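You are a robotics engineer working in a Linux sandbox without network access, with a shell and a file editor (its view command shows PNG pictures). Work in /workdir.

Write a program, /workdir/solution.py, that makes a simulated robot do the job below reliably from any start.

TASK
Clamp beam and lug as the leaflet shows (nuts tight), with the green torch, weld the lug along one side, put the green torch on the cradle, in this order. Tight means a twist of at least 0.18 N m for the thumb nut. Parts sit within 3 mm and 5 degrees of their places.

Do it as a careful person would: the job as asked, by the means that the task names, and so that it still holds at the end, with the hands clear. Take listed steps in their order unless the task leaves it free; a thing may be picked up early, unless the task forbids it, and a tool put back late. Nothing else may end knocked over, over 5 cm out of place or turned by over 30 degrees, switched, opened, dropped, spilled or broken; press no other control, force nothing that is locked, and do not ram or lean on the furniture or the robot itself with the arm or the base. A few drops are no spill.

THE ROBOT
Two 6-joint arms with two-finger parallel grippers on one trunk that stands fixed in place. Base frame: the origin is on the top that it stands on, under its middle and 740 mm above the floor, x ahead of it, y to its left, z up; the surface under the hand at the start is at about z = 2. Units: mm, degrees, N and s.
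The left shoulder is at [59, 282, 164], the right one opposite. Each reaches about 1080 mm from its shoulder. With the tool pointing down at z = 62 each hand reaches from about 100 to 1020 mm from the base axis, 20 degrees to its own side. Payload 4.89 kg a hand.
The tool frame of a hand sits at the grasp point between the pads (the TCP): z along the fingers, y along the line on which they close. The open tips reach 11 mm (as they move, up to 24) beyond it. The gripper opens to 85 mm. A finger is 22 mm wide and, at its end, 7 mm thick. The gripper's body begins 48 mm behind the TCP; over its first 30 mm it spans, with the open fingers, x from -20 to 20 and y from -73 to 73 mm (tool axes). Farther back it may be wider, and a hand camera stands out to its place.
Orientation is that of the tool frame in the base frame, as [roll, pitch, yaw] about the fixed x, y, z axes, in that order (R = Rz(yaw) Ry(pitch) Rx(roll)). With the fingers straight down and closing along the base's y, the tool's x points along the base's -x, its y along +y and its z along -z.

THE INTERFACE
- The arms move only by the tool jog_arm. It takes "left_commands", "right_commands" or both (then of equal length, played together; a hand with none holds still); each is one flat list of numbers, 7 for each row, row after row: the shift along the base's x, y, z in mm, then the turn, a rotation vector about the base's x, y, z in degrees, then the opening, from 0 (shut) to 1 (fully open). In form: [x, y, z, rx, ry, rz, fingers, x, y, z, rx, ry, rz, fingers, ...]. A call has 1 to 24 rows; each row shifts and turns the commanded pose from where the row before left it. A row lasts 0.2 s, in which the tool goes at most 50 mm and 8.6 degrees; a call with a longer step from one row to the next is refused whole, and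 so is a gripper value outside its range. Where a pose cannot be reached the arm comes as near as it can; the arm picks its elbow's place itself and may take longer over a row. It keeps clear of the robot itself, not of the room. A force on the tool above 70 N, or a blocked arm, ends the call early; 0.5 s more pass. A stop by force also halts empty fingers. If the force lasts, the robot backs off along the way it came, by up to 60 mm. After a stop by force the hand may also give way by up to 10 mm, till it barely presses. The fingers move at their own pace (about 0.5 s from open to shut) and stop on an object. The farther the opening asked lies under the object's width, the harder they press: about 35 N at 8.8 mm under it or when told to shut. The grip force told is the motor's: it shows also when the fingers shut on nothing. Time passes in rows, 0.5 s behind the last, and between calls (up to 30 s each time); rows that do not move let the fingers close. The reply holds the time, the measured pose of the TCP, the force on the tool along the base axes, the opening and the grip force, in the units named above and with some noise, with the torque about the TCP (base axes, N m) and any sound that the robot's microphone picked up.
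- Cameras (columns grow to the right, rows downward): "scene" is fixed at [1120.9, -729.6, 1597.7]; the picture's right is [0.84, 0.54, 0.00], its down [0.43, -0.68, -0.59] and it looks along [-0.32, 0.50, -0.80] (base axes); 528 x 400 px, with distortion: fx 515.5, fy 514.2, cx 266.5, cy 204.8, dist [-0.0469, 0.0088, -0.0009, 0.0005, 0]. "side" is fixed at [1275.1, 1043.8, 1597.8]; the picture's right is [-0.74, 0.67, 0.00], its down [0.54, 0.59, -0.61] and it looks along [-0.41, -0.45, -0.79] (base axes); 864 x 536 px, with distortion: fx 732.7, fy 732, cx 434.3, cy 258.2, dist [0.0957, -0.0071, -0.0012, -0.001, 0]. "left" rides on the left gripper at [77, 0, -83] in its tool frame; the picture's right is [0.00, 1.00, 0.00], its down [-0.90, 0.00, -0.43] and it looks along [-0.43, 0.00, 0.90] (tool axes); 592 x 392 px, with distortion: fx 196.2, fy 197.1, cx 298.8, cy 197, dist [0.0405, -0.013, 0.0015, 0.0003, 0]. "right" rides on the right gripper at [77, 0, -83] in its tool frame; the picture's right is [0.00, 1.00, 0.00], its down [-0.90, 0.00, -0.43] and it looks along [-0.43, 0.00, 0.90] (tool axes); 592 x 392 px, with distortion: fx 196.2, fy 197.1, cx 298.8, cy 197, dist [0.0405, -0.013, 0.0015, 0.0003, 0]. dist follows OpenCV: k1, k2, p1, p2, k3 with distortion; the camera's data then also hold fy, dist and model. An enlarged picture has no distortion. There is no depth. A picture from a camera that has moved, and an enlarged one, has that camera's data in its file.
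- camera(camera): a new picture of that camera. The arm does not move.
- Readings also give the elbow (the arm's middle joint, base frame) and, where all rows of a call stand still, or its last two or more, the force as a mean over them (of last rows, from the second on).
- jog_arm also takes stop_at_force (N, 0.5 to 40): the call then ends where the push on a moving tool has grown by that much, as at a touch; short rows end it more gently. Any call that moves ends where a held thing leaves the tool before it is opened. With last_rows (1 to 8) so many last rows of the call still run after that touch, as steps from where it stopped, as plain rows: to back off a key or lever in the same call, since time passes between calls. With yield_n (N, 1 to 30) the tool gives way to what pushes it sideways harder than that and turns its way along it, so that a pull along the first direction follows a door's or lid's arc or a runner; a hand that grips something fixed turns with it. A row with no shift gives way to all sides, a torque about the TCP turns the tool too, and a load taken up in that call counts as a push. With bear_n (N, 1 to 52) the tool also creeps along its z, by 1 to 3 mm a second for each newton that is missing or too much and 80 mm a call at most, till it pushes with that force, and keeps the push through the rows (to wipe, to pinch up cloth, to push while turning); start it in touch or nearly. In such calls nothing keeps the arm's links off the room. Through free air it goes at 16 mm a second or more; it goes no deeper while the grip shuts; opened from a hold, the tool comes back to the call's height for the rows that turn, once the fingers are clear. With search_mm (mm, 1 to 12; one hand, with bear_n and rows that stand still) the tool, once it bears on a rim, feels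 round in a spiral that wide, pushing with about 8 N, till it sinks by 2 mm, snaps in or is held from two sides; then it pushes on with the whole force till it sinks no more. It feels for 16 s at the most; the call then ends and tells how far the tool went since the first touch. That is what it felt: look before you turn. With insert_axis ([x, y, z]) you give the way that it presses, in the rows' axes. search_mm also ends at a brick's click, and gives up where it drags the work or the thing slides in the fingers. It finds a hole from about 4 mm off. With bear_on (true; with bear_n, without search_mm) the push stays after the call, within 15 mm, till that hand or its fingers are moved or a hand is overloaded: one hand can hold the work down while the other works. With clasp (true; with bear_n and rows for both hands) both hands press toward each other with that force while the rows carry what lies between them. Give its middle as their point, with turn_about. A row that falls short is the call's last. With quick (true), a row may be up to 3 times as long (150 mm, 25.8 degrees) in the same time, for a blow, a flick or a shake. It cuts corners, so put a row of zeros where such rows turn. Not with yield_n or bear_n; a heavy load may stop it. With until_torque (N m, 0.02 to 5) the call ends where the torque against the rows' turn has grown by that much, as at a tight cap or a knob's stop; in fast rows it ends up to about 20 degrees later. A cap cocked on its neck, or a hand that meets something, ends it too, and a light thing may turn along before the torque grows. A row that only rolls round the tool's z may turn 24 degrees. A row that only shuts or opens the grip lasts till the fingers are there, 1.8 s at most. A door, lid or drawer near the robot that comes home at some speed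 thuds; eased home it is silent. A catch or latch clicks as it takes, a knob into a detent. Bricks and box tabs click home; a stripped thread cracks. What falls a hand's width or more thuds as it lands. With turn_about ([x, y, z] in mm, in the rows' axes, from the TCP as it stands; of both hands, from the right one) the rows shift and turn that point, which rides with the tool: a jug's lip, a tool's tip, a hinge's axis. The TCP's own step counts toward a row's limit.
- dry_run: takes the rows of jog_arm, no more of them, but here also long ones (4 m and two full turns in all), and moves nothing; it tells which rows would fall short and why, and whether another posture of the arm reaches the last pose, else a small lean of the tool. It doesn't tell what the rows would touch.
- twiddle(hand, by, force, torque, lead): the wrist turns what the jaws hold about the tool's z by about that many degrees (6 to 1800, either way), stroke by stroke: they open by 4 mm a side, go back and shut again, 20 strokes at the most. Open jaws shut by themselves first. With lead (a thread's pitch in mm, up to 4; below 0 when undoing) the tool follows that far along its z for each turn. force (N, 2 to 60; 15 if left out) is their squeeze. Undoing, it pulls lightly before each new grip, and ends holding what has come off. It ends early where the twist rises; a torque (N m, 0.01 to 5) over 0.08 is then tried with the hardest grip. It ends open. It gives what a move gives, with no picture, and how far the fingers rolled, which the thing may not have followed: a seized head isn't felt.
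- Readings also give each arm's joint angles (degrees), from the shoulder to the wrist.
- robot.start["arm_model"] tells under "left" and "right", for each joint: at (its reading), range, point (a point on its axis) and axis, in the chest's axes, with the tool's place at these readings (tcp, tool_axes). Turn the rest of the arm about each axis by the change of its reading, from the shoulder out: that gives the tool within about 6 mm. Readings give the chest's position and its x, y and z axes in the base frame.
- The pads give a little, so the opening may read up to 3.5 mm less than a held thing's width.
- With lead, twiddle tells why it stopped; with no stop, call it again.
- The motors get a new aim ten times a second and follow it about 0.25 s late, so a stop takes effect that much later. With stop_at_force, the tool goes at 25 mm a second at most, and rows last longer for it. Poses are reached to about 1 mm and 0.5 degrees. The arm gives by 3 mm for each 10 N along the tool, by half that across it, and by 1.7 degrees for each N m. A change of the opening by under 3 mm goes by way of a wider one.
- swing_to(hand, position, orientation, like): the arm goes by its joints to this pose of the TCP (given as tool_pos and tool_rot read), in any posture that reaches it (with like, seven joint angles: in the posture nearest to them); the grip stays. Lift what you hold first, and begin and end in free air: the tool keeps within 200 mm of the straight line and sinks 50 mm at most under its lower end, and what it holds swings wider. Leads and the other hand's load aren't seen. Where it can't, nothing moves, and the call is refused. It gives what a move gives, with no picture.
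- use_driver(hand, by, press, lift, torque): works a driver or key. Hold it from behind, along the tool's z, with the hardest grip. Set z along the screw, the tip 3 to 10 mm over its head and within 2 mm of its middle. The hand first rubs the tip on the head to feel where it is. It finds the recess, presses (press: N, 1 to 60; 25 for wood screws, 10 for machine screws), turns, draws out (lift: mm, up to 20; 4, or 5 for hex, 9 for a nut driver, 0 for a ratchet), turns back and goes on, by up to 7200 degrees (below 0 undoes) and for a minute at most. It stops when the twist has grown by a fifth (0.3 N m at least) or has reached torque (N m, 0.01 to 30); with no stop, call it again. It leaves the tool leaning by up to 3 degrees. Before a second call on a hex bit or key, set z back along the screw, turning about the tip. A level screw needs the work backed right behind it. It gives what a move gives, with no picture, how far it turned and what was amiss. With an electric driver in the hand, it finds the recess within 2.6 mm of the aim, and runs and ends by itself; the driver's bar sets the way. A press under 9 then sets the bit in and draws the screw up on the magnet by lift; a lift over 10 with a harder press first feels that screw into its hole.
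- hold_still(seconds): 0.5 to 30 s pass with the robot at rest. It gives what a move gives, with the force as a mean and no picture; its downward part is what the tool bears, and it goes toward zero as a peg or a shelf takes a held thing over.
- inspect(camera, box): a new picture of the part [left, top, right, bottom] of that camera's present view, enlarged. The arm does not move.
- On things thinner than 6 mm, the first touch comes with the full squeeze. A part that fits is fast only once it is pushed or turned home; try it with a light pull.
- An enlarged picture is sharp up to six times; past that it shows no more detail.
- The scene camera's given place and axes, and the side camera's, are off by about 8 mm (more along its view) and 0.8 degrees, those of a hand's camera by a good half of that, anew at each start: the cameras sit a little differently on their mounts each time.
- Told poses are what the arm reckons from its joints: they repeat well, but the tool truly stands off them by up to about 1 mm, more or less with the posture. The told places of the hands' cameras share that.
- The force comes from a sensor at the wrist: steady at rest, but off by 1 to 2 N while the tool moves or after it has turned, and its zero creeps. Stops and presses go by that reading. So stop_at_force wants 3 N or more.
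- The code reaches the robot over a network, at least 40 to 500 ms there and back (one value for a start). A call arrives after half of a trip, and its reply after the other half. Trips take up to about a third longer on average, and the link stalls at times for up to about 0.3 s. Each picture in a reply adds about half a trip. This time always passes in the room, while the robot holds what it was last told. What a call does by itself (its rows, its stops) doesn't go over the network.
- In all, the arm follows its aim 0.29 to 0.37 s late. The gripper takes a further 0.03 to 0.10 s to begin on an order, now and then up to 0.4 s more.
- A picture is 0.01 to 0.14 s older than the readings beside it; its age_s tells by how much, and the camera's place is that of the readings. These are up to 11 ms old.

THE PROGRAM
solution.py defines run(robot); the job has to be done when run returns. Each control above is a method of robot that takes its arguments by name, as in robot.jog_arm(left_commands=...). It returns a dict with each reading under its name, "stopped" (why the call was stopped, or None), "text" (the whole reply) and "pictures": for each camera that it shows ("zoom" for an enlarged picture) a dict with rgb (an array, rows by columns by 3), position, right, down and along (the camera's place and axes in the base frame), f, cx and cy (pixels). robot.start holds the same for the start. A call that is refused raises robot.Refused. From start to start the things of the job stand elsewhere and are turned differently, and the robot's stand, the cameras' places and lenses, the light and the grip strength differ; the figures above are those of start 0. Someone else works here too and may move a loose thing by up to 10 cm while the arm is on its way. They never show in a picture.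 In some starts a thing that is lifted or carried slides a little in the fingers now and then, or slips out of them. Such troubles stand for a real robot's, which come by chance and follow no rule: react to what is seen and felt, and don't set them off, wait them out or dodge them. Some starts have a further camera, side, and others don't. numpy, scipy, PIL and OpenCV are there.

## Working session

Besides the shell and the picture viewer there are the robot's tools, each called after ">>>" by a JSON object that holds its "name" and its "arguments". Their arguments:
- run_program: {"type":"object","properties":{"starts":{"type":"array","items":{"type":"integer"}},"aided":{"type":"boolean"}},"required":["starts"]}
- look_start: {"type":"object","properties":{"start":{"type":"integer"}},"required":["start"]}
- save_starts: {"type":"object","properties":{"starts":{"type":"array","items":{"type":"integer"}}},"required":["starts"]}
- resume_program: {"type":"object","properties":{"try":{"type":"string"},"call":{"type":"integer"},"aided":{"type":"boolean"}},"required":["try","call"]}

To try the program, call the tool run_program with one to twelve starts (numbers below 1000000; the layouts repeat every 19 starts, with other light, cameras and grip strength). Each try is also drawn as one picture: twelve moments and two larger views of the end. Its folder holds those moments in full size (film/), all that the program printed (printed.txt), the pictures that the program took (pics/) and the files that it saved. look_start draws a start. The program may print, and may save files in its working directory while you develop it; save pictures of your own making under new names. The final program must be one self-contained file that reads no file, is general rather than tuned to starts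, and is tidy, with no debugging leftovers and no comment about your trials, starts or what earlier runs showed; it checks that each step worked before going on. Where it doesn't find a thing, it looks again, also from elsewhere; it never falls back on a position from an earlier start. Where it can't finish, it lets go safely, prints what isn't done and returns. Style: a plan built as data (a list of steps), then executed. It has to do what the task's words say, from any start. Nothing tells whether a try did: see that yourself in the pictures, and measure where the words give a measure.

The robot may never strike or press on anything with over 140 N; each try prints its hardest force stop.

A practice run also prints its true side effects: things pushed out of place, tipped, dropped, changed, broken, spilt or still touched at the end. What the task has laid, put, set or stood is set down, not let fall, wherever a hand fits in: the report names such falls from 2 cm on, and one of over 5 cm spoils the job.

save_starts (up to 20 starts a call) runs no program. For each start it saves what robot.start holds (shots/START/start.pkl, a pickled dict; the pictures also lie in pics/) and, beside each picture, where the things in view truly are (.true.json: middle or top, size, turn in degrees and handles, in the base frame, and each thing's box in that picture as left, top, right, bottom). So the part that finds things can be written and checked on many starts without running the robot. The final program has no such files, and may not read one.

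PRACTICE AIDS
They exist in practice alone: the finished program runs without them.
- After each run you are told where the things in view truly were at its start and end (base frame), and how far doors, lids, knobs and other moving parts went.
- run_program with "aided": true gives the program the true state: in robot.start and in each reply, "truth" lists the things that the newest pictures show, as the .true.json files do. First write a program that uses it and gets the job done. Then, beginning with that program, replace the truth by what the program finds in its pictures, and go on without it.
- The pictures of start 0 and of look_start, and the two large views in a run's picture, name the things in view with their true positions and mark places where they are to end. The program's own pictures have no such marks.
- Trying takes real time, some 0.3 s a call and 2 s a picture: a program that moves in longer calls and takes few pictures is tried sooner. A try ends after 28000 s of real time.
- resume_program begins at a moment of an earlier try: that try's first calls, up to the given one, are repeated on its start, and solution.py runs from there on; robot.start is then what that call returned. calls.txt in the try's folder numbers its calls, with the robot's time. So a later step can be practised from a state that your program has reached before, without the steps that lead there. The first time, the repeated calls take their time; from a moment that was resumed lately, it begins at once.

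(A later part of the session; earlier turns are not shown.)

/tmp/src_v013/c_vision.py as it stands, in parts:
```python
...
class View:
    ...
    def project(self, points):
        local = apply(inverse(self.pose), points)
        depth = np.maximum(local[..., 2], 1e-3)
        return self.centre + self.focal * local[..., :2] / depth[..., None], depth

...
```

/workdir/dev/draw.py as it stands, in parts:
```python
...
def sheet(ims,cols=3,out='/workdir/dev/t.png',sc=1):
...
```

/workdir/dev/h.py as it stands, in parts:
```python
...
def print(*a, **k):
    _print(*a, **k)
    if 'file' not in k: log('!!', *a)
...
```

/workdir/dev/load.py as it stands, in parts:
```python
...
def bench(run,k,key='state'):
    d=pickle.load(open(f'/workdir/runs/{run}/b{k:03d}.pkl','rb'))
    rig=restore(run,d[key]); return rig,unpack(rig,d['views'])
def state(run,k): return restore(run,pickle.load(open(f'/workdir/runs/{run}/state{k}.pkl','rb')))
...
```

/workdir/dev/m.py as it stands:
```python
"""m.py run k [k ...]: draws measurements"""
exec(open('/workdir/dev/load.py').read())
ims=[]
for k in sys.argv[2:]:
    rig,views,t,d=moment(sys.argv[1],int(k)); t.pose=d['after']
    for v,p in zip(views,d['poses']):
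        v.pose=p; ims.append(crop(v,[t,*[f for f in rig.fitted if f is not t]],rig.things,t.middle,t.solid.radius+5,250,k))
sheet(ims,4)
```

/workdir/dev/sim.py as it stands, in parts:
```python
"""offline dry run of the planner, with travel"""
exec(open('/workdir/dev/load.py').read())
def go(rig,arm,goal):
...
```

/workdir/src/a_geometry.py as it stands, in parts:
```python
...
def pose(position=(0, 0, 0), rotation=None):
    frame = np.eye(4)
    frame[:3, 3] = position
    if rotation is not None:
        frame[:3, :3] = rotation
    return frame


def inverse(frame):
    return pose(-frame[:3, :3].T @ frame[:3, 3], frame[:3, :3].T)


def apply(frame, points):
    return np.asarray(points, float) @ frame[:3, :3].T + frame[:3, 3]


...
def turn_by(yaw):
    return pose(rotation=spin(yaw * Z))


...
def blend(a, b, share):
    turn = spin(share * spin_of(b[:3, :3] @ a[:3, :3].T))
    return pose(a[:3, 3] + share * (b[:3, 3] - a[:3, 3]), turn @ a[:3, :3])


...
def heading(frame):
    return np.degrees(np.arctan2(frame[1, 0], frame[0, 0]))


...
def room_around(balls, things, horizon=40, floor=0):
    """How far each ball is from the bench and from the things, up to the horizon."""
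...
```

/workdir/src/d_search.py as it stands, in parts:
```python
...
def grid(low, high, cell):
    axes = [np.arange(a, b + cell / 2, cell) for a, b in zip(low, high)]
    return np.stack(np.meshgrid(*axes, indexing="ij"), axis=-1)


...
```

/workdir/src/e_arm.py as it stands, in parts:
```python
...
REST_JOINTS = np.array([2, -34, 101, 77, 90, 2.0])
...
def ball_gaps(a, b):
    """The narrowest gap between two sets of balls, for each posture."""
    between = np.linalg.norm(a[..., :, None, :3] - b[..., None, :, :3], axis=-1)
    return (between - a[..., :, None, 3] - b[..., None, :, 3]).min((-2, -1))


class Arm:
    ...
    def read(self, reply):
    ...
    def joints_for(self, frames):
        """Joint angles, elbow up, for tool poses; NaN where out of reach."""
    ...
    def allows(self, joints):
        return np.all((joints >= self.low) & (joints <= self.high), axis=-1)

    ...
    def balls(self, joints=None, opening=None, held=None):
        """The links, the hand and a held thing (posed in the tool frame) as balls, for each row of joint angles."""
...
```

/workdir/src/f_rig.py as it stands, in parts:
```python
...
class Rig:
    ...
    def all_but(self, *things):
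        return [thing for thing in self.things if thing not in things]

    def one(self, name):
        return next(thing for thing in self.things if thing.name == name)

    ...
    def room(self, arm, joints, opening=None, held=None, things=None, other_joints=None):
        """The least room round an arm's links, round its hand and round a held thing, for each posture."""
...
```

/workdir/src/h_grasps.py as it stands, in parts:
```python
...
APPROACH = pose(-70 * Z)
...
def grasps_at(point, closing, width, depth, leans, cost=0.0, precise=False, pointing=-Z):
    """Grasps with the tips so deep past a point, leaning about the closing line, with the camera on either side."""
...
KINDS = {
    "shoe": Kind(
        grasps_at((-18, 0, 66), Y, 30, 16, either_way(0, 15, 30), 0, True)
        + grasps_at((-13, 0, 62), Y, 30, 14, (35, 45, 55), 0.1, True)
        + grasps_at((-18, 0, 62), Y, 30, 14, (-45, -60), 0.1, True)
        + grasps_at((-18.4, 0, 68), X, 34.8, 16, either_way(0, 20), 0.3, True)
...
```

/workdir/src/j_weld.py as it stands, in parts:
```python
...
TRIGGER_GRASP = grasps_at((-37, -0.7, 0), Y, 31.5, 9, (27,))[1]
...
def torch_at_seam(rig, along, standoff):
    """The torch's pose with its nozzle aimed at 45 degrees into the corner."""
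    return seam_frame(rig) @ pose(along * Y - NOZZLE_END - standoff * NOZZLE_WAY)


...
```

View /workdir/dev/t.png

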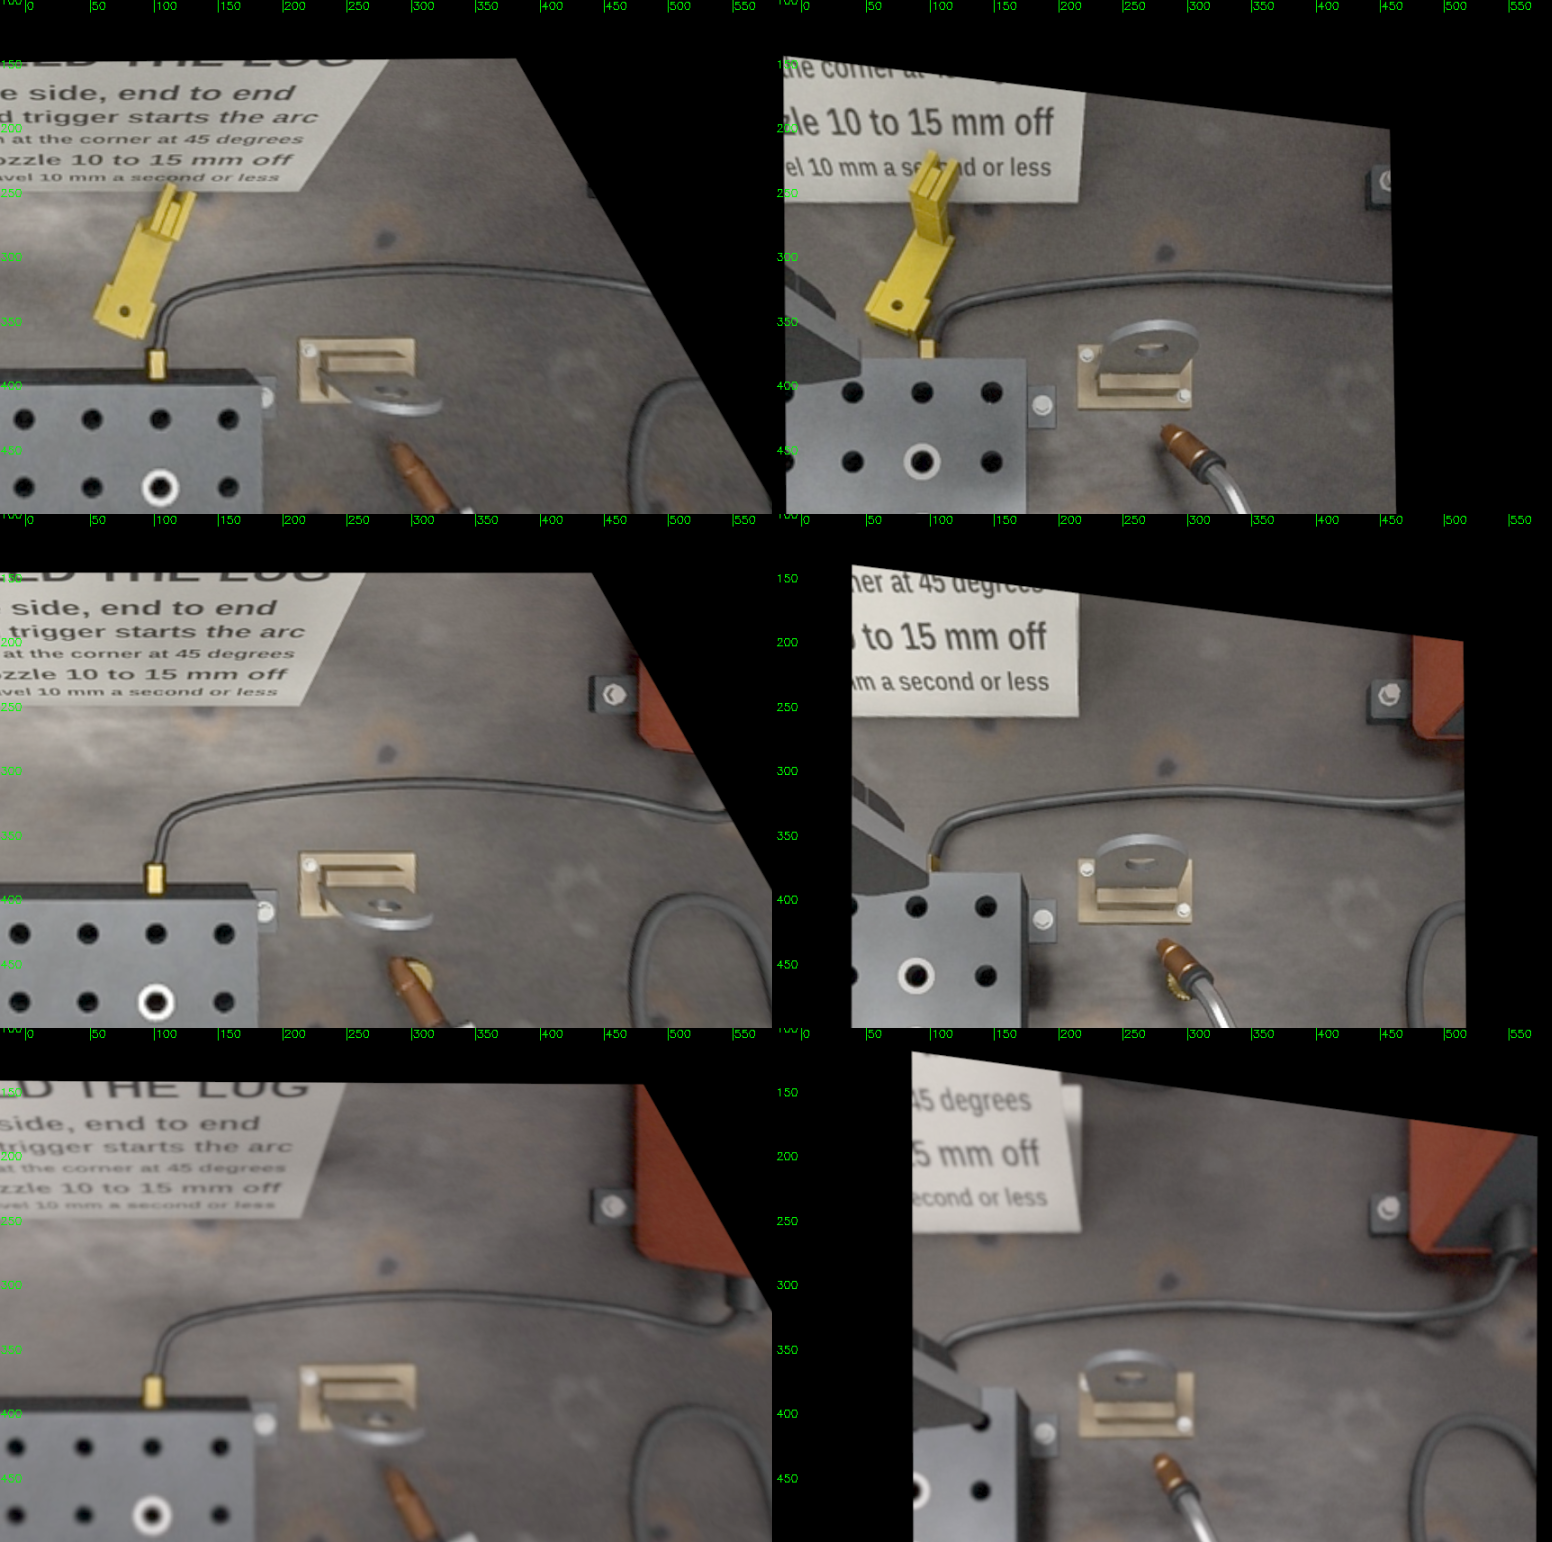

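```bash
cd /workdir && cat > /tmp/t1.py <<'E'
exec(open('/workdir/dev/load.py').read())
ims=[]
rig,views=bench('014_start55',1,'end')
p=rig.one('plate').pose[:3,3]; print(heading(rig.one('plate').pose))
z=8
g=grid([290,p[1]-260,z],[690,p[1]+340,z],0.7)[:,:,0]
for k in (7,8,11,12):
    v=views[k]
    im=cv2.remap(v.rgb[...,::-1].copy(),np.float32(v.project(g)[0]),None,cv2.INTER_LINEAR)
    im=np.uint8(255*(im/255.)**0.6)
    for x in range(300,700,50): cv2.putText(im,str(x),(0,int((x-290)/0.7)+4),0,0.4,(0,255,0),1)
    for y in range(-250,340,50): cv2.putText(im,'|'+str(y),(int((y+260)/0.7)-2,10),0,0.4,(0,255,0),1)
    ims.append(im)
sheet(ims,2,sc=0.8)
rig=state('014_start55',7)
nut=[t for t in rig.all_but(*rig.fitted) if t.name=='nut'][0]
print(apply(inverse(rig.one('torch').pose),nut.middle))
out=[]
for arm in rig.arms.values():
  for lean in (0,15,25,35,45,52,60,70):
    for turn in range(0,360,10):
      for zz,depth in ((10.5,6),(12,3),(14,6.5),(14,3),(14,0),(12,0)):
        for gr in grasps_at((0,0,zz),Y,29,depth,(lean,)):
            tool=nut.pose@turn_by(turn)@gr.pose
            j=arm.joints_for([tool,blend(tool,tool@APPROACH,0.3),tool@APPROACH])
            if not arm.allows(j).all(): continue
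            r=rig.room(arm,j,39,None,rig.all_but(nut),REST_JOINTS).min(1); r2=rig.room(arm,j[:1],29,None,rig.all_but(nut),REST_JOINTS).min(1)
            out.append((round(min(r[1],r2[1]),1),round(r[0]),arm.side,lean,turn,zz,depth))
for o in sorted(out,reverse=True)[:25]: print(o)
E
python /tmp/t1.py
```

```text
89.97435933076558
[ 65.67  -8.49 -77.25]
(np.float64(5.2), -37, 'left', 35, 80, 12, 0)
(np.float64(5.2), -37, 'left', 35, 80, 12, 0)
(np.float64(4.0), -37, 'left', 35, 80, 14, 3)
(np.float64(4.0), -37, 'left', 35, 80, 14, 3)
(np.float64(3.7), -37, 'left', 35, 80, 14, 0)
(np.float64(3.7), -37, 'left', 35, 80, 14, 0)
(np.float64(3.6), -39, 'left', 35, 80, 12, 3)
(np.float64(3.6), -39, 'left', 35, 80, 12, 3)
(np.float64(3.2), -9, 'left', 25, 80, 12, 0)
(np.float64(3.2), -9, 'left', 25, 80, 12, 0)
(np.float64(2.8), -39, 'left', 35, 80, 14, 6.5)
(np.float64(2.8), -39, 'left', 35, 80, 14, 6.5)
(np.float64(2.7), -10, 'left', 25, 80, 12, 3)
(np.float64(2.7), -10, 'left', 25, 80, 12, 3)
(np.float64(2.4), -9, 'left', 25, 80, 14, 3)
(np.float64(2.4), -9, 'left', 25, 80, 14, 3)
(np.float64(2.3), -9, 'left', 25, 80, 14, 0)
(np.float64(2.3), -9, 'left', 25, 80, 14, 0)
(np.float64(1.9), -45, 'right', 25, 210, 14, 3)
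(np.float64(1.8), -41, 'left', 45, 70, 14, 0)
(np.float64(1.8), -41, 'left', 45, 70, 14, 0)
(np.float64(1.8), -41, 'left', 45, 70, 12, 0)
(np.float64(1.8), -41, 'left', 45, 70, 12, 0)
(np.float64(1.5), -44, 'right', 25, 210, 12, 0)
(np.float64(1.4), 40, 'left', 15, 200, 14, 3)
```

View /workdir/dev/t.png

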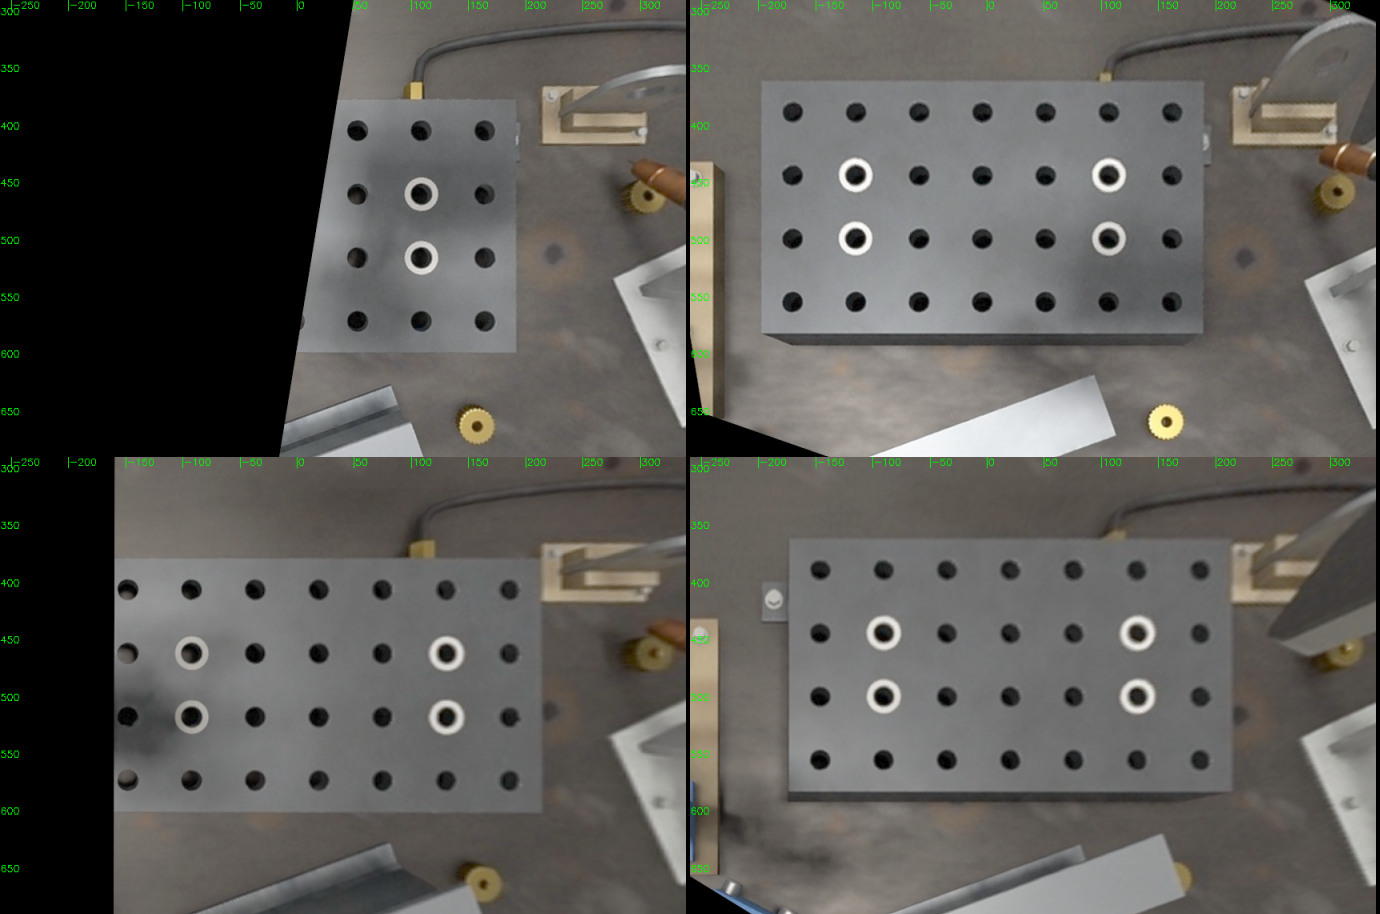

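```bash
cd /workdir && sed -n '41,58p;325,390p' runs/014_start49/log.txt | sed -E 's/(left|right) joints allow[^]]*\]//g' | cut -c1-190
```

```text
 PLAN shoe [ 611. -135.   61.] left w30  to [490.2  49.8  42. ] h90.0 t0.0 cost 0.2 (0.0 0.1) lean 0 0 2s
  47 112.0s take/set_fingers l [318.4 276.8 448.1] e[-0.4 0.0 -0.3] F[0.2 0.0 0.2] T[-0.02 0.04 0.01] o48.4 g0.0
  48 116.4s take/travel l [609.7 -122.8 158.4] e[-0.5 -0.5 -0.1] F[-0.9 5.2 5.1] T[-0.78 -0.1 0.02] o48.4 g0.1
 M5 shoe True [ 610.5 -140.4   14.2] h-90.1 t0.2 moved [-0.28  0.04 -0.1 ] [0.24 0.13 0.02] sc 0.82/261 ri 0.87/298 le 0.89/326 si 0.88/299
  54 121.4s take/move l [609.8 -122.5 158.6] e[-0.4 0.4 0.1] F[-1.4 5.3 5.1] T[-0.78 -0.16 0.02] o48.4 g0.1
  55 126.4s take/feel_to l [609.9 -122.7 88.2] e[-0.5 -0.0 -0.3] F[0.2 -0.1 -0.1] T[0.01 0.01 -0.01] o48.4 g0.1
  56 127.8s take/set_fingers l [609.8 -122.7 88.3] e[-0.5 -0.0 -0.1] F[-1.2 -0.1 1.5] T[0.11 0.08 0.0] o30.1 g25.9
  57 130.9s take/move l [609.4 -122.7 143.3] e[-0.4 0.0 0.0] F[0.2 -0.1 -4.0] T[0.03 0.01 -0.02] o30.1 g25.7
  58 132.2s measure/measure l [609.5 -122.7 143.2] e[0.0 0.0 0.0] F[0.3 -0.1 -4.0] T[0.02 0.03 -0.01] o30.1 g26.3
 M6 shoe False [ 609.7 -140.6   68.9] h-90.2 t0.2 moved [ 0.1  0.  -0.1] [0. 0. 0.] sc 0.24/282 ri 0.28/203 le 0.40/224 si 0.31/278
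!! stand the first shoe in its ringed holes: the shoe cannot be made out in the fingers
  63 137.1s lower/travel l [610.8 -122.4 136.6] e[0.4 0.3 0.1] F[-0.1 -0.1 -3.7] T[0.03 -0.01 -0.01] o30.1 g25.6
  64 138.4s measure/measure l [610.7 -122.4 136.6] e[0.0 0.0 0.0] F[0.1 -0.1 -3.7] T[0.02 0.0 0.0] o30.1 g25.6
 M7 shoe False [ 610.9 -140.3   62.3] h-90.2 t0.2 moved [-0.23  0.   -0.  ] [0.  0.1 0. ] sc 0.22/276 ri 0.24/209 le 0.35/224 si 0.30/278
  69 143.7s put_back/travel l [610.7 -122.4 132.9] e[0.3 0.3 -0.6] F[0.3 -0.2 -3.2] T[0.03 0.03 -0.03] o30.1 g26.0
  70 147.3s put_back/feel_to l [610.8 -122.5 108.6] e[0.4 0.2 20.1] F[-0.6 0.7 -2.7] T[-0.06 -0.09 0.03] o30.1 g26.0 stopped in row 14 (left hand): the force on the tool changed by as much a
  71 148.6s let_go/set_fingers l [610.7 -122.5 108.6] e[-0.1 0.0 0.0] F[-0.2 0.3 -0.2] T[-0.02 -0.02 0.02] o48.8 g0.2
  72 151.4s let_go/withdraw l [610.3 -122.4 178.7] e[-0.1 0.2 0.1] F[0.2 0.2 -0.8] T[0.02 0.01 -0.02] o48.8 g0.0
STEP 9 weld the lug along one side (call 528, 1395s)
  529 1064.0s park/travel l [318.7 277.5 448.9] e[-0.1 0.7 0.5] F[0.9 -5.3 -5.3] T[0.79 -0.02 0.13] o23.9 g0.0
 B71 leaflet 0.60/1637 beam 0.76/1126 strap 0.71/1576 strap 0.71/1585 nut 0.81/377 lug 0.76/794 torch 0.67/1382 shoe 0.80/1043 shoe 0.78/923 card 0.82/999 nut 0.74/460
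  536 1068.6s take/set_fingers l [318.9 277.3 448.6] e[0.1 0.4 0.1] F[1.3 -4.7 -5.2] T[0.69 0.03 0.1] o48.1 g0.1
  537 1072.5s take/travel l [640.4 522.9 155.4] e[0.0 -0.1 0.0] F[0.5 -6.4 -5.6] T[0.66 0.34 -0.43] o48.1 g0.2
 M72 torch True [525.3 469.4  84.5] h-155.0 t0.1 moved [-0.14 -0.01 -0.67] [-0.06  0.03 -0.11] sc 0.54/213 ri 0.51/387 le 0.69/341 si 0.70/312
  543 1078.2s take/move l [640.5 523.1 154.4] e[0.1 0.2 -0.2] F[0.6 -6.3 -5.6] T[0.67 0.36 -0.43] o48.1 g0.1
  544 1083.2s take/feel_to l [609.3 508.4 93.2] e[-0.2 -0.2 -0.2] F[0.0 0.4 0.1] T[-0.05 0.01 0.02] o48.1 g0.0
  545 1084.5s take/set_fingers l [609.5 508.7 93.7] e[-0.0 0.1 0.3] F[-0.4 0.8 0.1] T[0.09 -0.31 0.06] o30.1 g25.6
  546 1087.7s take/move l [609.6 508.5 153.3] e[0.1 -0.2 -0.4] F[-0.3 0.4 -4.9] T[-0.01 -0.13 0.04] o30.1 g25.6
  547 1089.0s measure/measure l [609.7 508.6 153.2] e[0.0 0.0 0.0] F[-0.3 0.6 -4.8] T[-0.02 -0.15 0.05] o30.1 g25.5
 M73 torch True [526.  469.3 144.8] h-155.0 t0.2 moved [ 0.74 -0.1   0.33] [-0.27 -0.29  0.05] sc 0.46/160 le 0.63/276 si 0.71/302
  551 1096.3s weld/travel l [709.4 117.4 223.3] e[0.0 0.0 -0.4] F[-1.0 2.7 -3.5] T[-0.27 -0.27 0.25] o30.1 g25.6
  552 1097.6s measure/measure l [709.3 117.5 223.3] e[0.0 0.0 0.0] F[-0.9 2.6 -3.9] T[-0.23 -0.24 0.24] o30.1 g25.6
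 M74 torch True [617.3 116.2 209.2] h-179.8 t2.5 moved [ 0.45 -0.81 -6.04] [-0.2  -2.64  0.18] sc 0.61/361 ri 0.63/329 le 0.65/275 si 0.72/386
 SEAM75 [-30 -25 -20 -15 -10  -5   0   5  10  15  20  25  30]
  561 1106.6s weld/move l [709.9 183.4 225.1] e[0.6 -0.5 -0.4] F[-0.8 1.7 -3.5] T[-0.2 -0.35 0.11] o30.1 g25.5
  562 1108.8s line_up/move l [690.0 183.5 206.2] e[0.2 -0.4 0.1] F[-0.7 1.7 -3.1] T[-0.22 -0.37 0.09] o30.1 g25.6
  563 1110.0s measure/measure l [690.0 183.5 206.1] e[0.0 0.0 0.0] F[-0.8 2.1 -3.3] T[-0.26 -0.36 0.14] o30.1 g26.4
 M76 torch True [597.2 182.6 195.7] h-180.0 t0.2 moved [-0.34  0.03 -0.29] [-0.   -0.07  0.02] sc 0.65/359 ri 0.57/303 le 0.63/267 si 0.69/376
  568 1115.5s lay_bead/set_fingers r [318.5 -276.8 448.2] e[-0.3 0.1 -0.3] F[0.0 1.9 0.6] T[-0.23 0.01 -0.02] o54.4 g0.0
  569 1120.1s lay_bead/travel r [626.4 183.1 258.7] e[-0.9 -0.2 -0.5] F[-0.5 1.2 1.4] T[-0.1 0.01 -0.03] o54.4 g0.0
  570 1121.7s line_up/move l [690.1 183.5 205.8] e[-0.1 -0.3 -0.3] F[-0.6 1.8 -3.4] T[-0.2 -0.33 0.12] o30.1 g25.9
  571 1123.0s measure/measure l [690.1 183.5 205.9] e[0.0 0.0 0.0] F[-0.4 1.9 -3.5] T[-0.23 -0.29 0.12] o30.1 g26.3
 M77 torch True [597.4 182.8 196.1] h180.0 t0.3 moved [0.19 0.08 0.07] [-0.32 -0.09 -0.  ] sc 0.60/338 ri 0.61/334 le 0.55/266 si 0.68/369
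  576 1131.0s lay_bead/feel_to r [627.0 183.3 210.3] e[-0.6 -0.2 0.8] F[0.1 0.1 0.6] T[-0.02 0.06 0.0] o54.4 g0.1
  577 1136.9s weld/lay_bead l [690.3 163.6 206.1] e[0.1 -0.4 0.0] F[-0.9 0.6 -5.3] T[-0.33 -0.38 0.28] o30.1 g25.6 r [626.7 163.9 210.8] e[-0.8 0.2 1.2] F[0.1 2.2 1.4] T[-0.01 -0.04 -0.02] o
  578 1142.1s weld/lay_bead l [690.4 140.5 206.1] e[0.1 -0.3 0.0] F[-0.5 0.3 -4.4] T[-0.34 -0.27 0.26] o30.1 g25.8 r [626.7 140.9 210.4] e[-0.7 0.3 0.6] F[-0.2 2.6 0.3] T[0.01 -0.04 0.07] o3
  579 1147.2s weld/lay_bead l [690.4 117.5 206.0] e[0.1 -0.2 -0.1] F[-1.2 0.1 -4.1] T[-0.32 -0.18 0.33] o30.1 g26.1 r [626.6 118.1 210.3] e[-0.8 0.5 0.4] F[0.7 2.9 1.0] T[0.02 -0.1 0.0] o31.
  580 1148.6s lay_bead/set_fingers r [626.7 117.5 209.7] e[-0.5 -0.1 -0.2] F[0.2 0.4 0.1] T[-0.04 0.03 -0.04] o54.0 g0.0
  581 1150.9s lay_bead/withdraw r [626.6 117.4 259.5] e[-0.1 -0.1 -0.2] F[0.3 0.3 -0.1] T[-0.04 0.05 -0.03] o54.0 g0.0
  582 1155.5s park/travel r [318.4 -276.7 448.3] e[-0.4 0.3 -0.1] F[0.7 1.0 -1.3] T[-0.18 0.09 -0.05] o54.0 g0.1
  583 1157.8s lay_bead/move l [709.6 117.8 226.2] e[0.0 0.1 0.7] F[-0.8 3.2 -4.0] T[-0.31 -0.24 0.26] o30.1 g25.8
!! weld the lug along one side: a place is out of the left arm's reach
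  584 1162.0s lower/travel l [784.2 189.5 269.6] e[-0.5 0.4 0.1] F[0.2 2.9 -2.9] T[-0.08 -0.1 0.07] o30.1 g25.9
  585 1166.0s lower/travel l [608.9 508.9 147.6] e[-0.0 -0.3 0.1] F[-0.1 0.9 -4.1] T[0.04 -0.25 0.06] o30.1 g25.9
  586 1167.3s measure/measure l [608.4 508.6 147.6] e[0.0 0.0 0.0] F[0.2 1.3 -4.1] T[0.0 -0.24 0.08] o30.1 g25.6
 M78 torch True [523.2 469.5 136.2] h-155.3 t0.8 moved [-1.83 -0.04 -1.09] [ 0.59 -0.29  0.02] sc 0.55/188 le 0.60/269 si 0.73/238
  590 1171.4s line_up/move l [610.0 509.5 122.7] e[-0.4 0.6 -0.0] F[0.1 1.5 -3.8] T[-0.01 -0.26 0.1] o30.1 g26.0
  591 1173.0s measure/measure l [610.0 509.5 122.8] e[0.0 0.0 0.0] F[0.3 1.3 -3.9] T[0.01 -0.23 0.07] o30.1 g25.9
 M79 torch True [524.3 469.5 112. ] h-155.3 t0.3 moved [-0.34 -0.92 -0.28] [0.29 0.02 0.02] sc 0.56/162 ri 0.46/170 le 0.66/273 si 0.75/197
  596 1177.2s line_up/move l [610.7 510.2 122.7] e[-0.0 0.3 -0.3] F[0.0 1.4 -3.9] T[-0.01 -0.29 0.1] o30.1 g25.6
  597 1178.5s measure/measure l [610.7 510.1 122.7] e[0.0 0.0 0.0] F[-0.2 1.2 -3.9] T[0.0 -0.3 0.1] o30.1 g25.6
 M80 torch True [525.2 469.5 112. ] h-154.8 t0.2 moved [-0.18  0.11 -0.11] [ 0.03 -0.05 -0.01] sc 0.58/152 ri 0.48/171 le 0.65/268 si 0.77/190
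  602 1182.8s lower/move l [610.6 510.1 120.3] e[-0.3 0.4 0.3] F[0.1 1.1 -4.2] T[0.04 -0.26 0.06] o30.1 g26.1
  603 1188.3s lower/feel_to l [610.6 509.9 95.5] e[-0.3 0.2 3.0] F[0.4 0.6 -2.7] T[0.04 -0.13 0.03] o30.1 g25.6 stopped in row 20 (left hand): the force on the tool changed by as much as was
  604 1189.6s let_go/set_fingers l [610.1 509.3 95.6] e[-0.5 -0.6 0.1] F[0.2 0.3 0.5] T[-0.03 0.01 0.01] o48.8 g0.1
  605 1192.4s let_go/withdraw l [644.9 525.9 154.0] e[-0.1 0.2 -0.4] F[-0.2 -0.5 -0.4] T[0.03 0.03 -0.03] o48.8 g0.0 the left upper arm leant on something, up to 4 N
  606 1196.2s park/travel l [318.9 276.9 448.0] e[0.1 0.1 -0.4] F[0.5 0.8 0.3] T[-0.13 0.11 -0.03] o48.8 g0.1
 find leaflet True 6 views [ 269.8 -163.1    0. ] h3.8 t0.0 0.61/1638 0s
 find card True 6 views [235. 227.   0.] h-7.4 t0.0 0.77/1138 1s
 find torch True 6 views [525.1 469.1  84.3] h-154.6 t0.1 0.67/1368 0s
 B81 beam 0.75/1125 strap 0.72/1575 strap 0.71/1585 nut 0.84/377 lug 0.69/794 shoe 0.80/1042 shoe 0.77/923 nut 0.79/460 leaflet 0.65/1578 card 0.80/1138 torch 0.68/1368
  613 1201.5s take/set_fingers l [319.2 276.9 447.9] e[0.3 0.1 -0.5] F[0.5 0.7 0.4] T[-0.13 0.13 -0.01] o48.8 g0.2
  614 1205.3s take/travel l [639.8 523.3 155.0] e[0.1 -0.1 0.3] F[0.0 -0.3 -0.1] T[0.03 0.01 -0.03] o48.8 g0.1
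 M82 torch True [525.2 469.3  84.6] h-154.7 t0.0 moved [0.12 0.14 0.31] [-0.08  0.12 -0.09] sc 0.54/209 ri 0.51/388 le 0.70/346 si 0.71/322
  620 1211.1s take/move l [640.0 523.0 155.0] e[-0.0 -0.4 0.3] F[-0.1 -0.2 -0.2] T[-0.02 0.0 0.0] o48.8 g0.1
  621 1216.0s take/feel_to l [609.6 508.0 93.1] e[0.3 -0.9 -0.4] F[0.3 -0.2 0.0] T[0.05 0.06 0.0] o48.4 g0.1
  622 1218.0s take/set_fingers l [609.9 508.6 93.7] e[0.6 -0.2 0.3] F[0.1 -0.2 1.5] T[0.1 0.11 0.04] o30.1 g26.2
  623 1221.2s take/move l [610.2 508.3 154.0] e[0.3 -0.3 0.3] F[0.5 0.0 -4.5] T[0.15 -0.14 0.0] o30.1 g26.2
  624 1222.5s measure/measure l [610.3 508.3 153.9] e[0.0 0.0 0.0] F[0.5 0.2 -4.3] T[0.14 -0.15 0.01] o30.1 g25.4
 M83 torch True [526.9 468.6 145.2] h-154.6 t0.5 moved [0.73 0.14 0.15] [-0.38 -0.46  0.02] sc 0.45/159 le 0.67/277 si 0.71/304
  628 1229.4s weld/travel l [709.6 116.6 223.8] e[0.3 -0.5 0.1] F[-1.0 1.6 -3.4] T[-0.14 -0.29 0.13] o30.1 g25.8
  629 1230.7s measure/measure l [709.8 116.6 224.1] e[0.0 0.0 0.0] F[-0.4 1.6 -3.8] T[-0.14 -0.22 0.15] o30.1 g25.9
 M84 torch True [618.3 115.6 216.4] h-179.9 t0.5 moved [ 1.12 -0.89  0.62] [0.25 0.19 0.  ] sc 0.59/368 ri 0.63/335 le 0.64/275 si 0.75/375
 SEAM85 []
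```

```bash
cd /workdir && python dev/m.py 014_start49 6 7 && cat > /tmp/t1.py <<'E'
exec(open('/workdir/dev/load.py').read())
for run in ('014_start49','014_start45','014_start48'):
    rig=state(run,10); arm=rig.arms['left']
    print(arm.low,arm.high, np.delete(rig.robot.start['arm_model']['left']['range'],2,axis=0).T)
    g=KINDS['torch'].grasps[0].pose
    for al in (-33,33):
        for so in (12.5,40):
            print(al,so,arm.joints_for(torch_at_seam(rig,al,so)@g)[0], rig.arms['right'].joints_for(torch_at_seam(rig,al,so)@TRIGGER_GRASP.pose)[0])
E
python /tmp/t1.py; grep -h 'leant' runs/014_*/log.txt | sed -E 's/.*(the (left|right) [a-z ]* leant.*)/\1/' | sort | uniq -c | sort -rn | head -20
```

```text
[ -55.  -50.   22.   15.   28. -171.] [ 75.  80. 148. 190. 152. 171.] [[-170.  -95.    2.  -66. -170. -175.]
 [ 170.  112.  164.  273.  170.  175.]]
-33 12.5 [ 7.73 43.6  47.41 62.24 86.22  6.84] [ 42.64  39.93  64.82 125.33 107.88  39.29]
-33 40 [ 7.54 47.48 37.68 56.37 86.31  6.67] [ 41.65  41.11  59.95 121.93 107.53  38.31]
33 12.5 [12.48 48.   39.67 59.26 83.95 11.03] [ 38.65  32.98  76.76 131.46 106.44  35.39]
33 40 [12.18 52.91 27.77 52.24 84.09 10.76] [ 37.66  33.91  72.32 128.21 106.08  34.44]
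[ -55.  -50.   22.   15.   28. -171.] [ 75.  80. 148. 190. 152. 171.] [[-170.  -95.    2.  -66. -170. -175.]
 [ 170.  112.  164.  273.  170.  175.]]
-33 12.5 [ 4.15 41.26 51.45 63.76 88.15  3.34] [ 45.34  46.11  53.74 119.45 108.95  42.37]
-33 40 [ 4.05 44.8  42.44 58.29 88.19  3.26] [ 44.34  47.65  48.18 115.75 108.61  41.37]
33 12.5 [ 9.04 44.58 45.72 61.58 85.79  7.63] [ 41.75  38.12  67.96 126.8  107.71  38.82]
33 40 [ 8.83 48.64 35.6  55.51 85.89  7.45] [ 40.75  39.21  63.26 123.48 107.36  37.84]
[ -55.  -50.   22.   15.   28. -171.] [ 75.  80. 148. 190. 152. 171.] [[-170.  -95.    2.  -66. -170. -175.]
 [ 170.  112.  164.  273.  170.  175.]]
-33 12.5 [ 0.29 39.32 54.71 65.04 89.93  0.12] [ 47.8   53.67  39.68 112.19 109.7   44.65]
-33 40 [ 0.28 42.63 46.2  59.84 89.93  0.12] [ 46.82  56.14  32.26 107.57 109.38  43.66]
33 12.5 [ 5.29 41.81 50.49 63.4  87.51  4.5 ] [ 44.54  43.95  57.65 121.52 108.62  41.39]
33 40 [ 5.16 45.42 41.34 57.85 87.57  4.39] [ 43.54  45.34  52.38 117.95 108.28  40.4 ]
      1 the left upper arm leant on something, up to 4 N
```

View /workdir/dev/t.png

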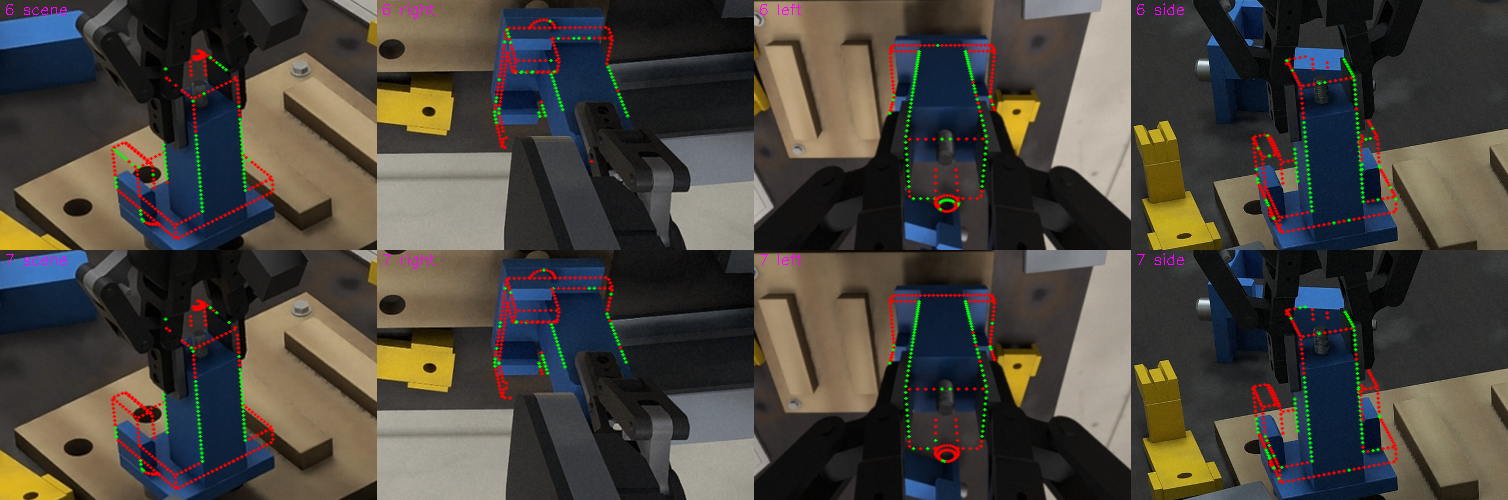

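```bash
cd /workdir && cat > /tmp/t1.py <<'E'
exec(open('/workdir/dev/load.py').read())
for run in ('014_start49','014_start48'):
    rig=state(run,10); L,R=rig.arms['left'],rig.arms['right']; torch=rig.one('torch')
    for l,r in ((-29,27),(-26,30),(-24,32),(-22,34),(-20,36)):
        g=grasps_at((-88, 0, 0), Y, 30.2, 14, (l,), 0, True)[1].pose; tg=grasps_at((-37, -0.7, 0), Y, 31.5, 9, (r,))[1].pose
        out=[]
        for al in (-33,0,33):
            T=torch_at_seam(rig,al,12.5); jl=L.joints_for(T@g); jr=R.joints_for(T@tg)
            bl,br=L.balls(jl,30),R.balls(jr,54)
            out.append(f"elb {jl[0,2]:.0f}/{L.joints_for(torch_at_seam(rig,al,40)@g)[0,2]:.0f} {jr[0,2]:.0f} hands {ball_gaps(bl,br)[0]:.0f} things {room_around(br[:,5:],rig.all_but(torch)).min():.0f}")
        T=rig.homes['torch']; j=L.joints_for([T@g,T@g@APPROACH])
        print(l,r,*out,j[:,[0,2]].round().tolist(),sep=' | ')
E
python /tmp/t1.py; grep -h ' M[0-9]* torch' runs/014_*/log.txt | awk '{print}' | grep -o 'moved.*\] sc' | tr -d '[]' | awk '{printf "%s ", $6} END {print ""}'
```

```text
-29 | 27 | elb 47/38 65 hands 22 things 19 | elb 44/33 71 hands 22 things 18 | elb 40/28 77 hands 22 things 19 | [[-23.0, 86.0], [-23.0, 74.0]]
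-26 | 30 | elb 51/43 67 hands 21 things 13 | elb 48/39 73 hands 21 things 11 | elb 44/34 79 hands 21 things 12 | [[-23.0, 88.0], [-23.0, 77.0]]
-24 | 32 | elb 54/46 68 hands 20 things 8 | elb 51/42 75 hands 20 things 6 | elb 47/38 80 hands 20 things 8 | [[-23.0, 90.0], [-23.0, 79.0]]
-22 | 34 | elb 56/48 70 hands 19 things 4 | elb 53/45 76 hands 19 things 1 | elb 50/41 81 hands 19 things 4 | [[-23.0, 92.0], [-23.0, 82.0]]
-20 | 36 | elb 59/51 71 hands 19 things 0 | elb 56/48 77 hands 19 things -4 | elb 53/44 83 hands 19 things -1 | [[-23.0, 93.0], [-23.0, 84.0]]
-29 | 27 | elb 55/46 40 hands 22 things 8 | elb 53/44 50 hands 22 things 18 | elb 50/41 58 hands 22 things 19 | [[-31.0, 80.0], [-31.0, 67.0]]
-26 | 30 | elb 58/50 43 hands 21 things 13 | elb 57/48 52 hands 21 things 11 | elb 54/46 60 hands 21 things 12 | [[-31.0, 83.0], [-31.0, 71.0]]
-24 | 32 | elb 61/53 45 hands 20 things 8 | elb 59/51 54 hands 20 things 6 | elb 57/49 62 hands 20 things 8 | [[-31.0, 84.0], [-31.0, 73.0]]
-22 | 34 | elb 63/56 46 hands 19 things 4 | elb 61/54 55 hands 19 things 1 | elb 59/51 63 hands 19 things 4 | [[-31.0, 86.0], [-31.0, 76.0]]
-20 | 36 | elb 65/58 48 hands 19 things -0 | elb 64/56 57 hands 19 things -4 | elb 62/54 64 hands 19 things -1 | [[-31.0, 88.0], [-31.0, 78.0]]
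-0.02 0.12 -0.04 -0.06 -0.07 0.13 0. -0.61 -0. -0.09 -0.19 0.08 0.02 -0.06 -0.04 -0.22 -0.28 -0.16 -0.28 0.03 -0.01 -0.23 -0.01 0.01 0.15 -0.42 -0.2 0.22 -0.03 -0.13 -0.01 -0.04 -0.05 -0.24 0.02 -0.12 -0.01 0.07 -0.08 -0.13 0.07 -0.92 0.06 0.05 -0.25 0.03 -0.29 -2.64 -0.07 -0.09 -0.29 0.02 -0.05 0.12 -0.46 0.19 -0.32 0.35 0.01 -0.08 0.15 0.12 0.09 -0.1 0.01 -0.3 -0.29 0.04 0.07 -0.06 -0.2 0.24 -0.02 -0.13 -1.03 0.04 -0.1 -0.29 -0.11 -0.07 -0.13 0.02 -0.13 -0.16 0.07 -0.05 -0.82 -0.06 -0.06 0.05 -0.14 0.21 -0.15 -0.04 -0.01 -1.22 -3.74 -0.07 -0.03 
```

```bash
cd /workdir && for r in runs/01[34]_*; do grep -H -B2 -A6 'slipped' $r/log.txt | grep -v ' B[0-9]\| find leaf\| find card\|park/\|set_fingers\|take/travel\| M[0-9]' | sed -E 's/(left|right) joints allow[^]]*\]//g; s/runs.//; s/.log.txt//' | cut -c1-230; done; grep 'PLAN lug' runs/014_start40/log.txt
```

```text
013_start49-  94 185.6s lower/travel r [604.9 18.5 193.8] e[115.0 -250.0 34.8] F[0.2 0.1 -0.2] T[-0.02 0.03 0.01] o0.0 g21.0 stopped in row 10 (right hand): the held thing left the tool; the commanded pose is now the measured one
013_start49:!! stand the second shoe in its ringed holes: the shoe slipped out of the fingers
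013_start49- find shoe True 6 views [617.2 -40.6  40.6] h15.9 t91.5 0.67/1400 4s
013_start49- PLAN shoe [612.   6.  34.] right w10 STOP to [523.3 216.6  77.8] h120.8 t90.0 cost 7.5 (0.5 0.0) lean 8 0 9s
013_start50-  138 252.7s lower/travel l [681.0 -123.7 174.8] e[-0.2 -144.3 -25.2] F[1.2 0.7 1.2] T[-0.11 0.19 -0.02] o0.0 g29.9 stopped in row 10 (left hand): the held thing left the tool; the commanded pose is now the measured on
013_start50:!! stand the second shoe in its ringed holes: the shoe slipped out of the fingers
013_start50- find shoe True 6 views [ 569.5 -281.2   44.6] h-160.8 t109.7 0.70/1308 2s
013_start50-!! stand the second shoe in its ringed holes: no hand can take the shoe as it lies
013_start51-  43 133.5s take/move l [706.0 7.8 87.3] e[-0.2 0.0 0.4] F[-0.2 -0.8 -0.5] T[0.11 0.0 0.02] o0.0 g25.2 stopped in row 10 (left hand): the held thing left the tool; the commanded pose is now the measured one
013_start51:!! stand the first shoe in its ringed holes: the shoe slipped out of the fingers
013_start51- find shoe True 6 views [682.9  27.1  36.2] h155.2 t89.9 0.70/1850 2s
013_start51- PLAN shoe [698. -17.  30.] left w30 STOP to [443.5 299.9  77.8] h-159.2 t90.0 cost 6.5 (0.0 0.0) lean 0 0 32s
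--
013_start51-  61 189.5s take/move l [700.8 -22.3 85.6] e[0.4 -0.5 -0.6] F[0.0 -0.3 -0.2] T[0.03 0.01 -0.03] o0.0 g22.2 stopped in row 10 (left hand): the held thing left the tool; the commanded pose is now the measured one
013_start51:!! stand the first shoe in its ringed holes: the shoe slipped out of the fingers
013_start51- find shoe True 6 views [684.5  31.6  36.2] h160.0 t89.9 0.71/1869 2s
013_start51- PLAN shoe [699. -13.  30.] left w30 STOP to [443.5 299.9  77.8] h-159.2 t90.0 cost 6.6 (0.0 0.0) lean 0 0 29s
--
013_start51-  304 535.1s take/move l [381.7 -77.8 88.0] e[0.0 0.3 0.9] F[0.0 -0.2 -0.6] T[0.04 -0.01 -0.01] o0.0 g25.0 stopped in row 11 (left hand): the held thing left the tool; the commanded pose is now the measured one
013_start51:!! put the first strap on its stud: the strap slipped out of the fingers
013_start51- find strap True 6 views [398.8 -53.6  12.5] h-93.5 t9.7 0.70/1905 3s
013_start51- PLAN strap [396. -97.  24.] left w41  to [490.4 319.9 132. ] h-89.9 t0.0 cost 1.5 (1.2 0.3) lean 10 0 4s
014_start40-  439 991.9s take/move l [390.3 407.2 135.6] e[-0.5 0.2 -4.0] F[-0.3 -1.4 0.4] T[0.19 -0.04 0.0] o0.0 g30.3 stopped in row 11 (left hand): the held thing left the tool; the commanded pose is now the measured one
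014_start40:!! set the lug into the forks: the lug slipped out of the fingers
014_start40- find lug True 6 views [389.7 413.2   8.1] h91.4 t0.5 0.67/776 0s
014_start40- PLAN lug [390. 413.  49.] left w6  to [489.6 149.9 132. ] h89.9 t0.0 cost 0.9 (0.2 0.7) lean 15 15 1s
014_start48-  178 272.5s take/move l [673.4 171.3 123.9] e[0.4 -0.1 -5.0] F[-0.4 -0.3 0.1] T[0.05 -0.06 -0.01] o0.0 g25.3 stopped in row 11 (left hand): the held thing left the tool; the commanded pose is now the measured one
014_start48:!! lay the beam into the shoes: the beam slipped out of the fingers
014_start48- find beam True 6 views [674.3 170.9   0.2] h125.9 t0.1 0.83/1873 1s
014_start48- PLAN beam [674. 171.  40.] left w46  to [489.7 250.3  52. ] h-90.0 t0.0 cost 0.2 (0.0 0.2) lean 0 0 0s
014_start49-  401 631.2s take/move l [608.5 376.1 83.7] e[-0.4 0.1 -0.8] F[-0.1 0.1 -0.5] T[-0.01 -0.03 -0.01] o0.0 g20.7 stopped in row 11 (left hand): the held thing left the tool; the commanded pose is now the measured one
014_start49:!! screw the first nut tight: the nut slipped out of the fingers
014_start49- find nut True 6 views [608.6 373.1  -0. ] h9.4 t0.0 0.89/225 1s
014_start49- PLAN nut [609. 373.   8.] left w29  to [490.2  29.8 147. ] h-30.0 t0.0 cost 0.5 (0.5 0.0) lean 0 0 1s
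 PLAN lug [390. 410.  49.] left w6  to [489.6 149.9 132. ] h-90.1 t0.0 cost 1.0 (0.3 0.7) lean 16 15 1s
 PLAN lug [390. 413.  49.] left w6  to [489.6 149.9 132. ] h89.9 t0.0 cost 0.9 (0.2 0.7) lean 15 15 1s
```

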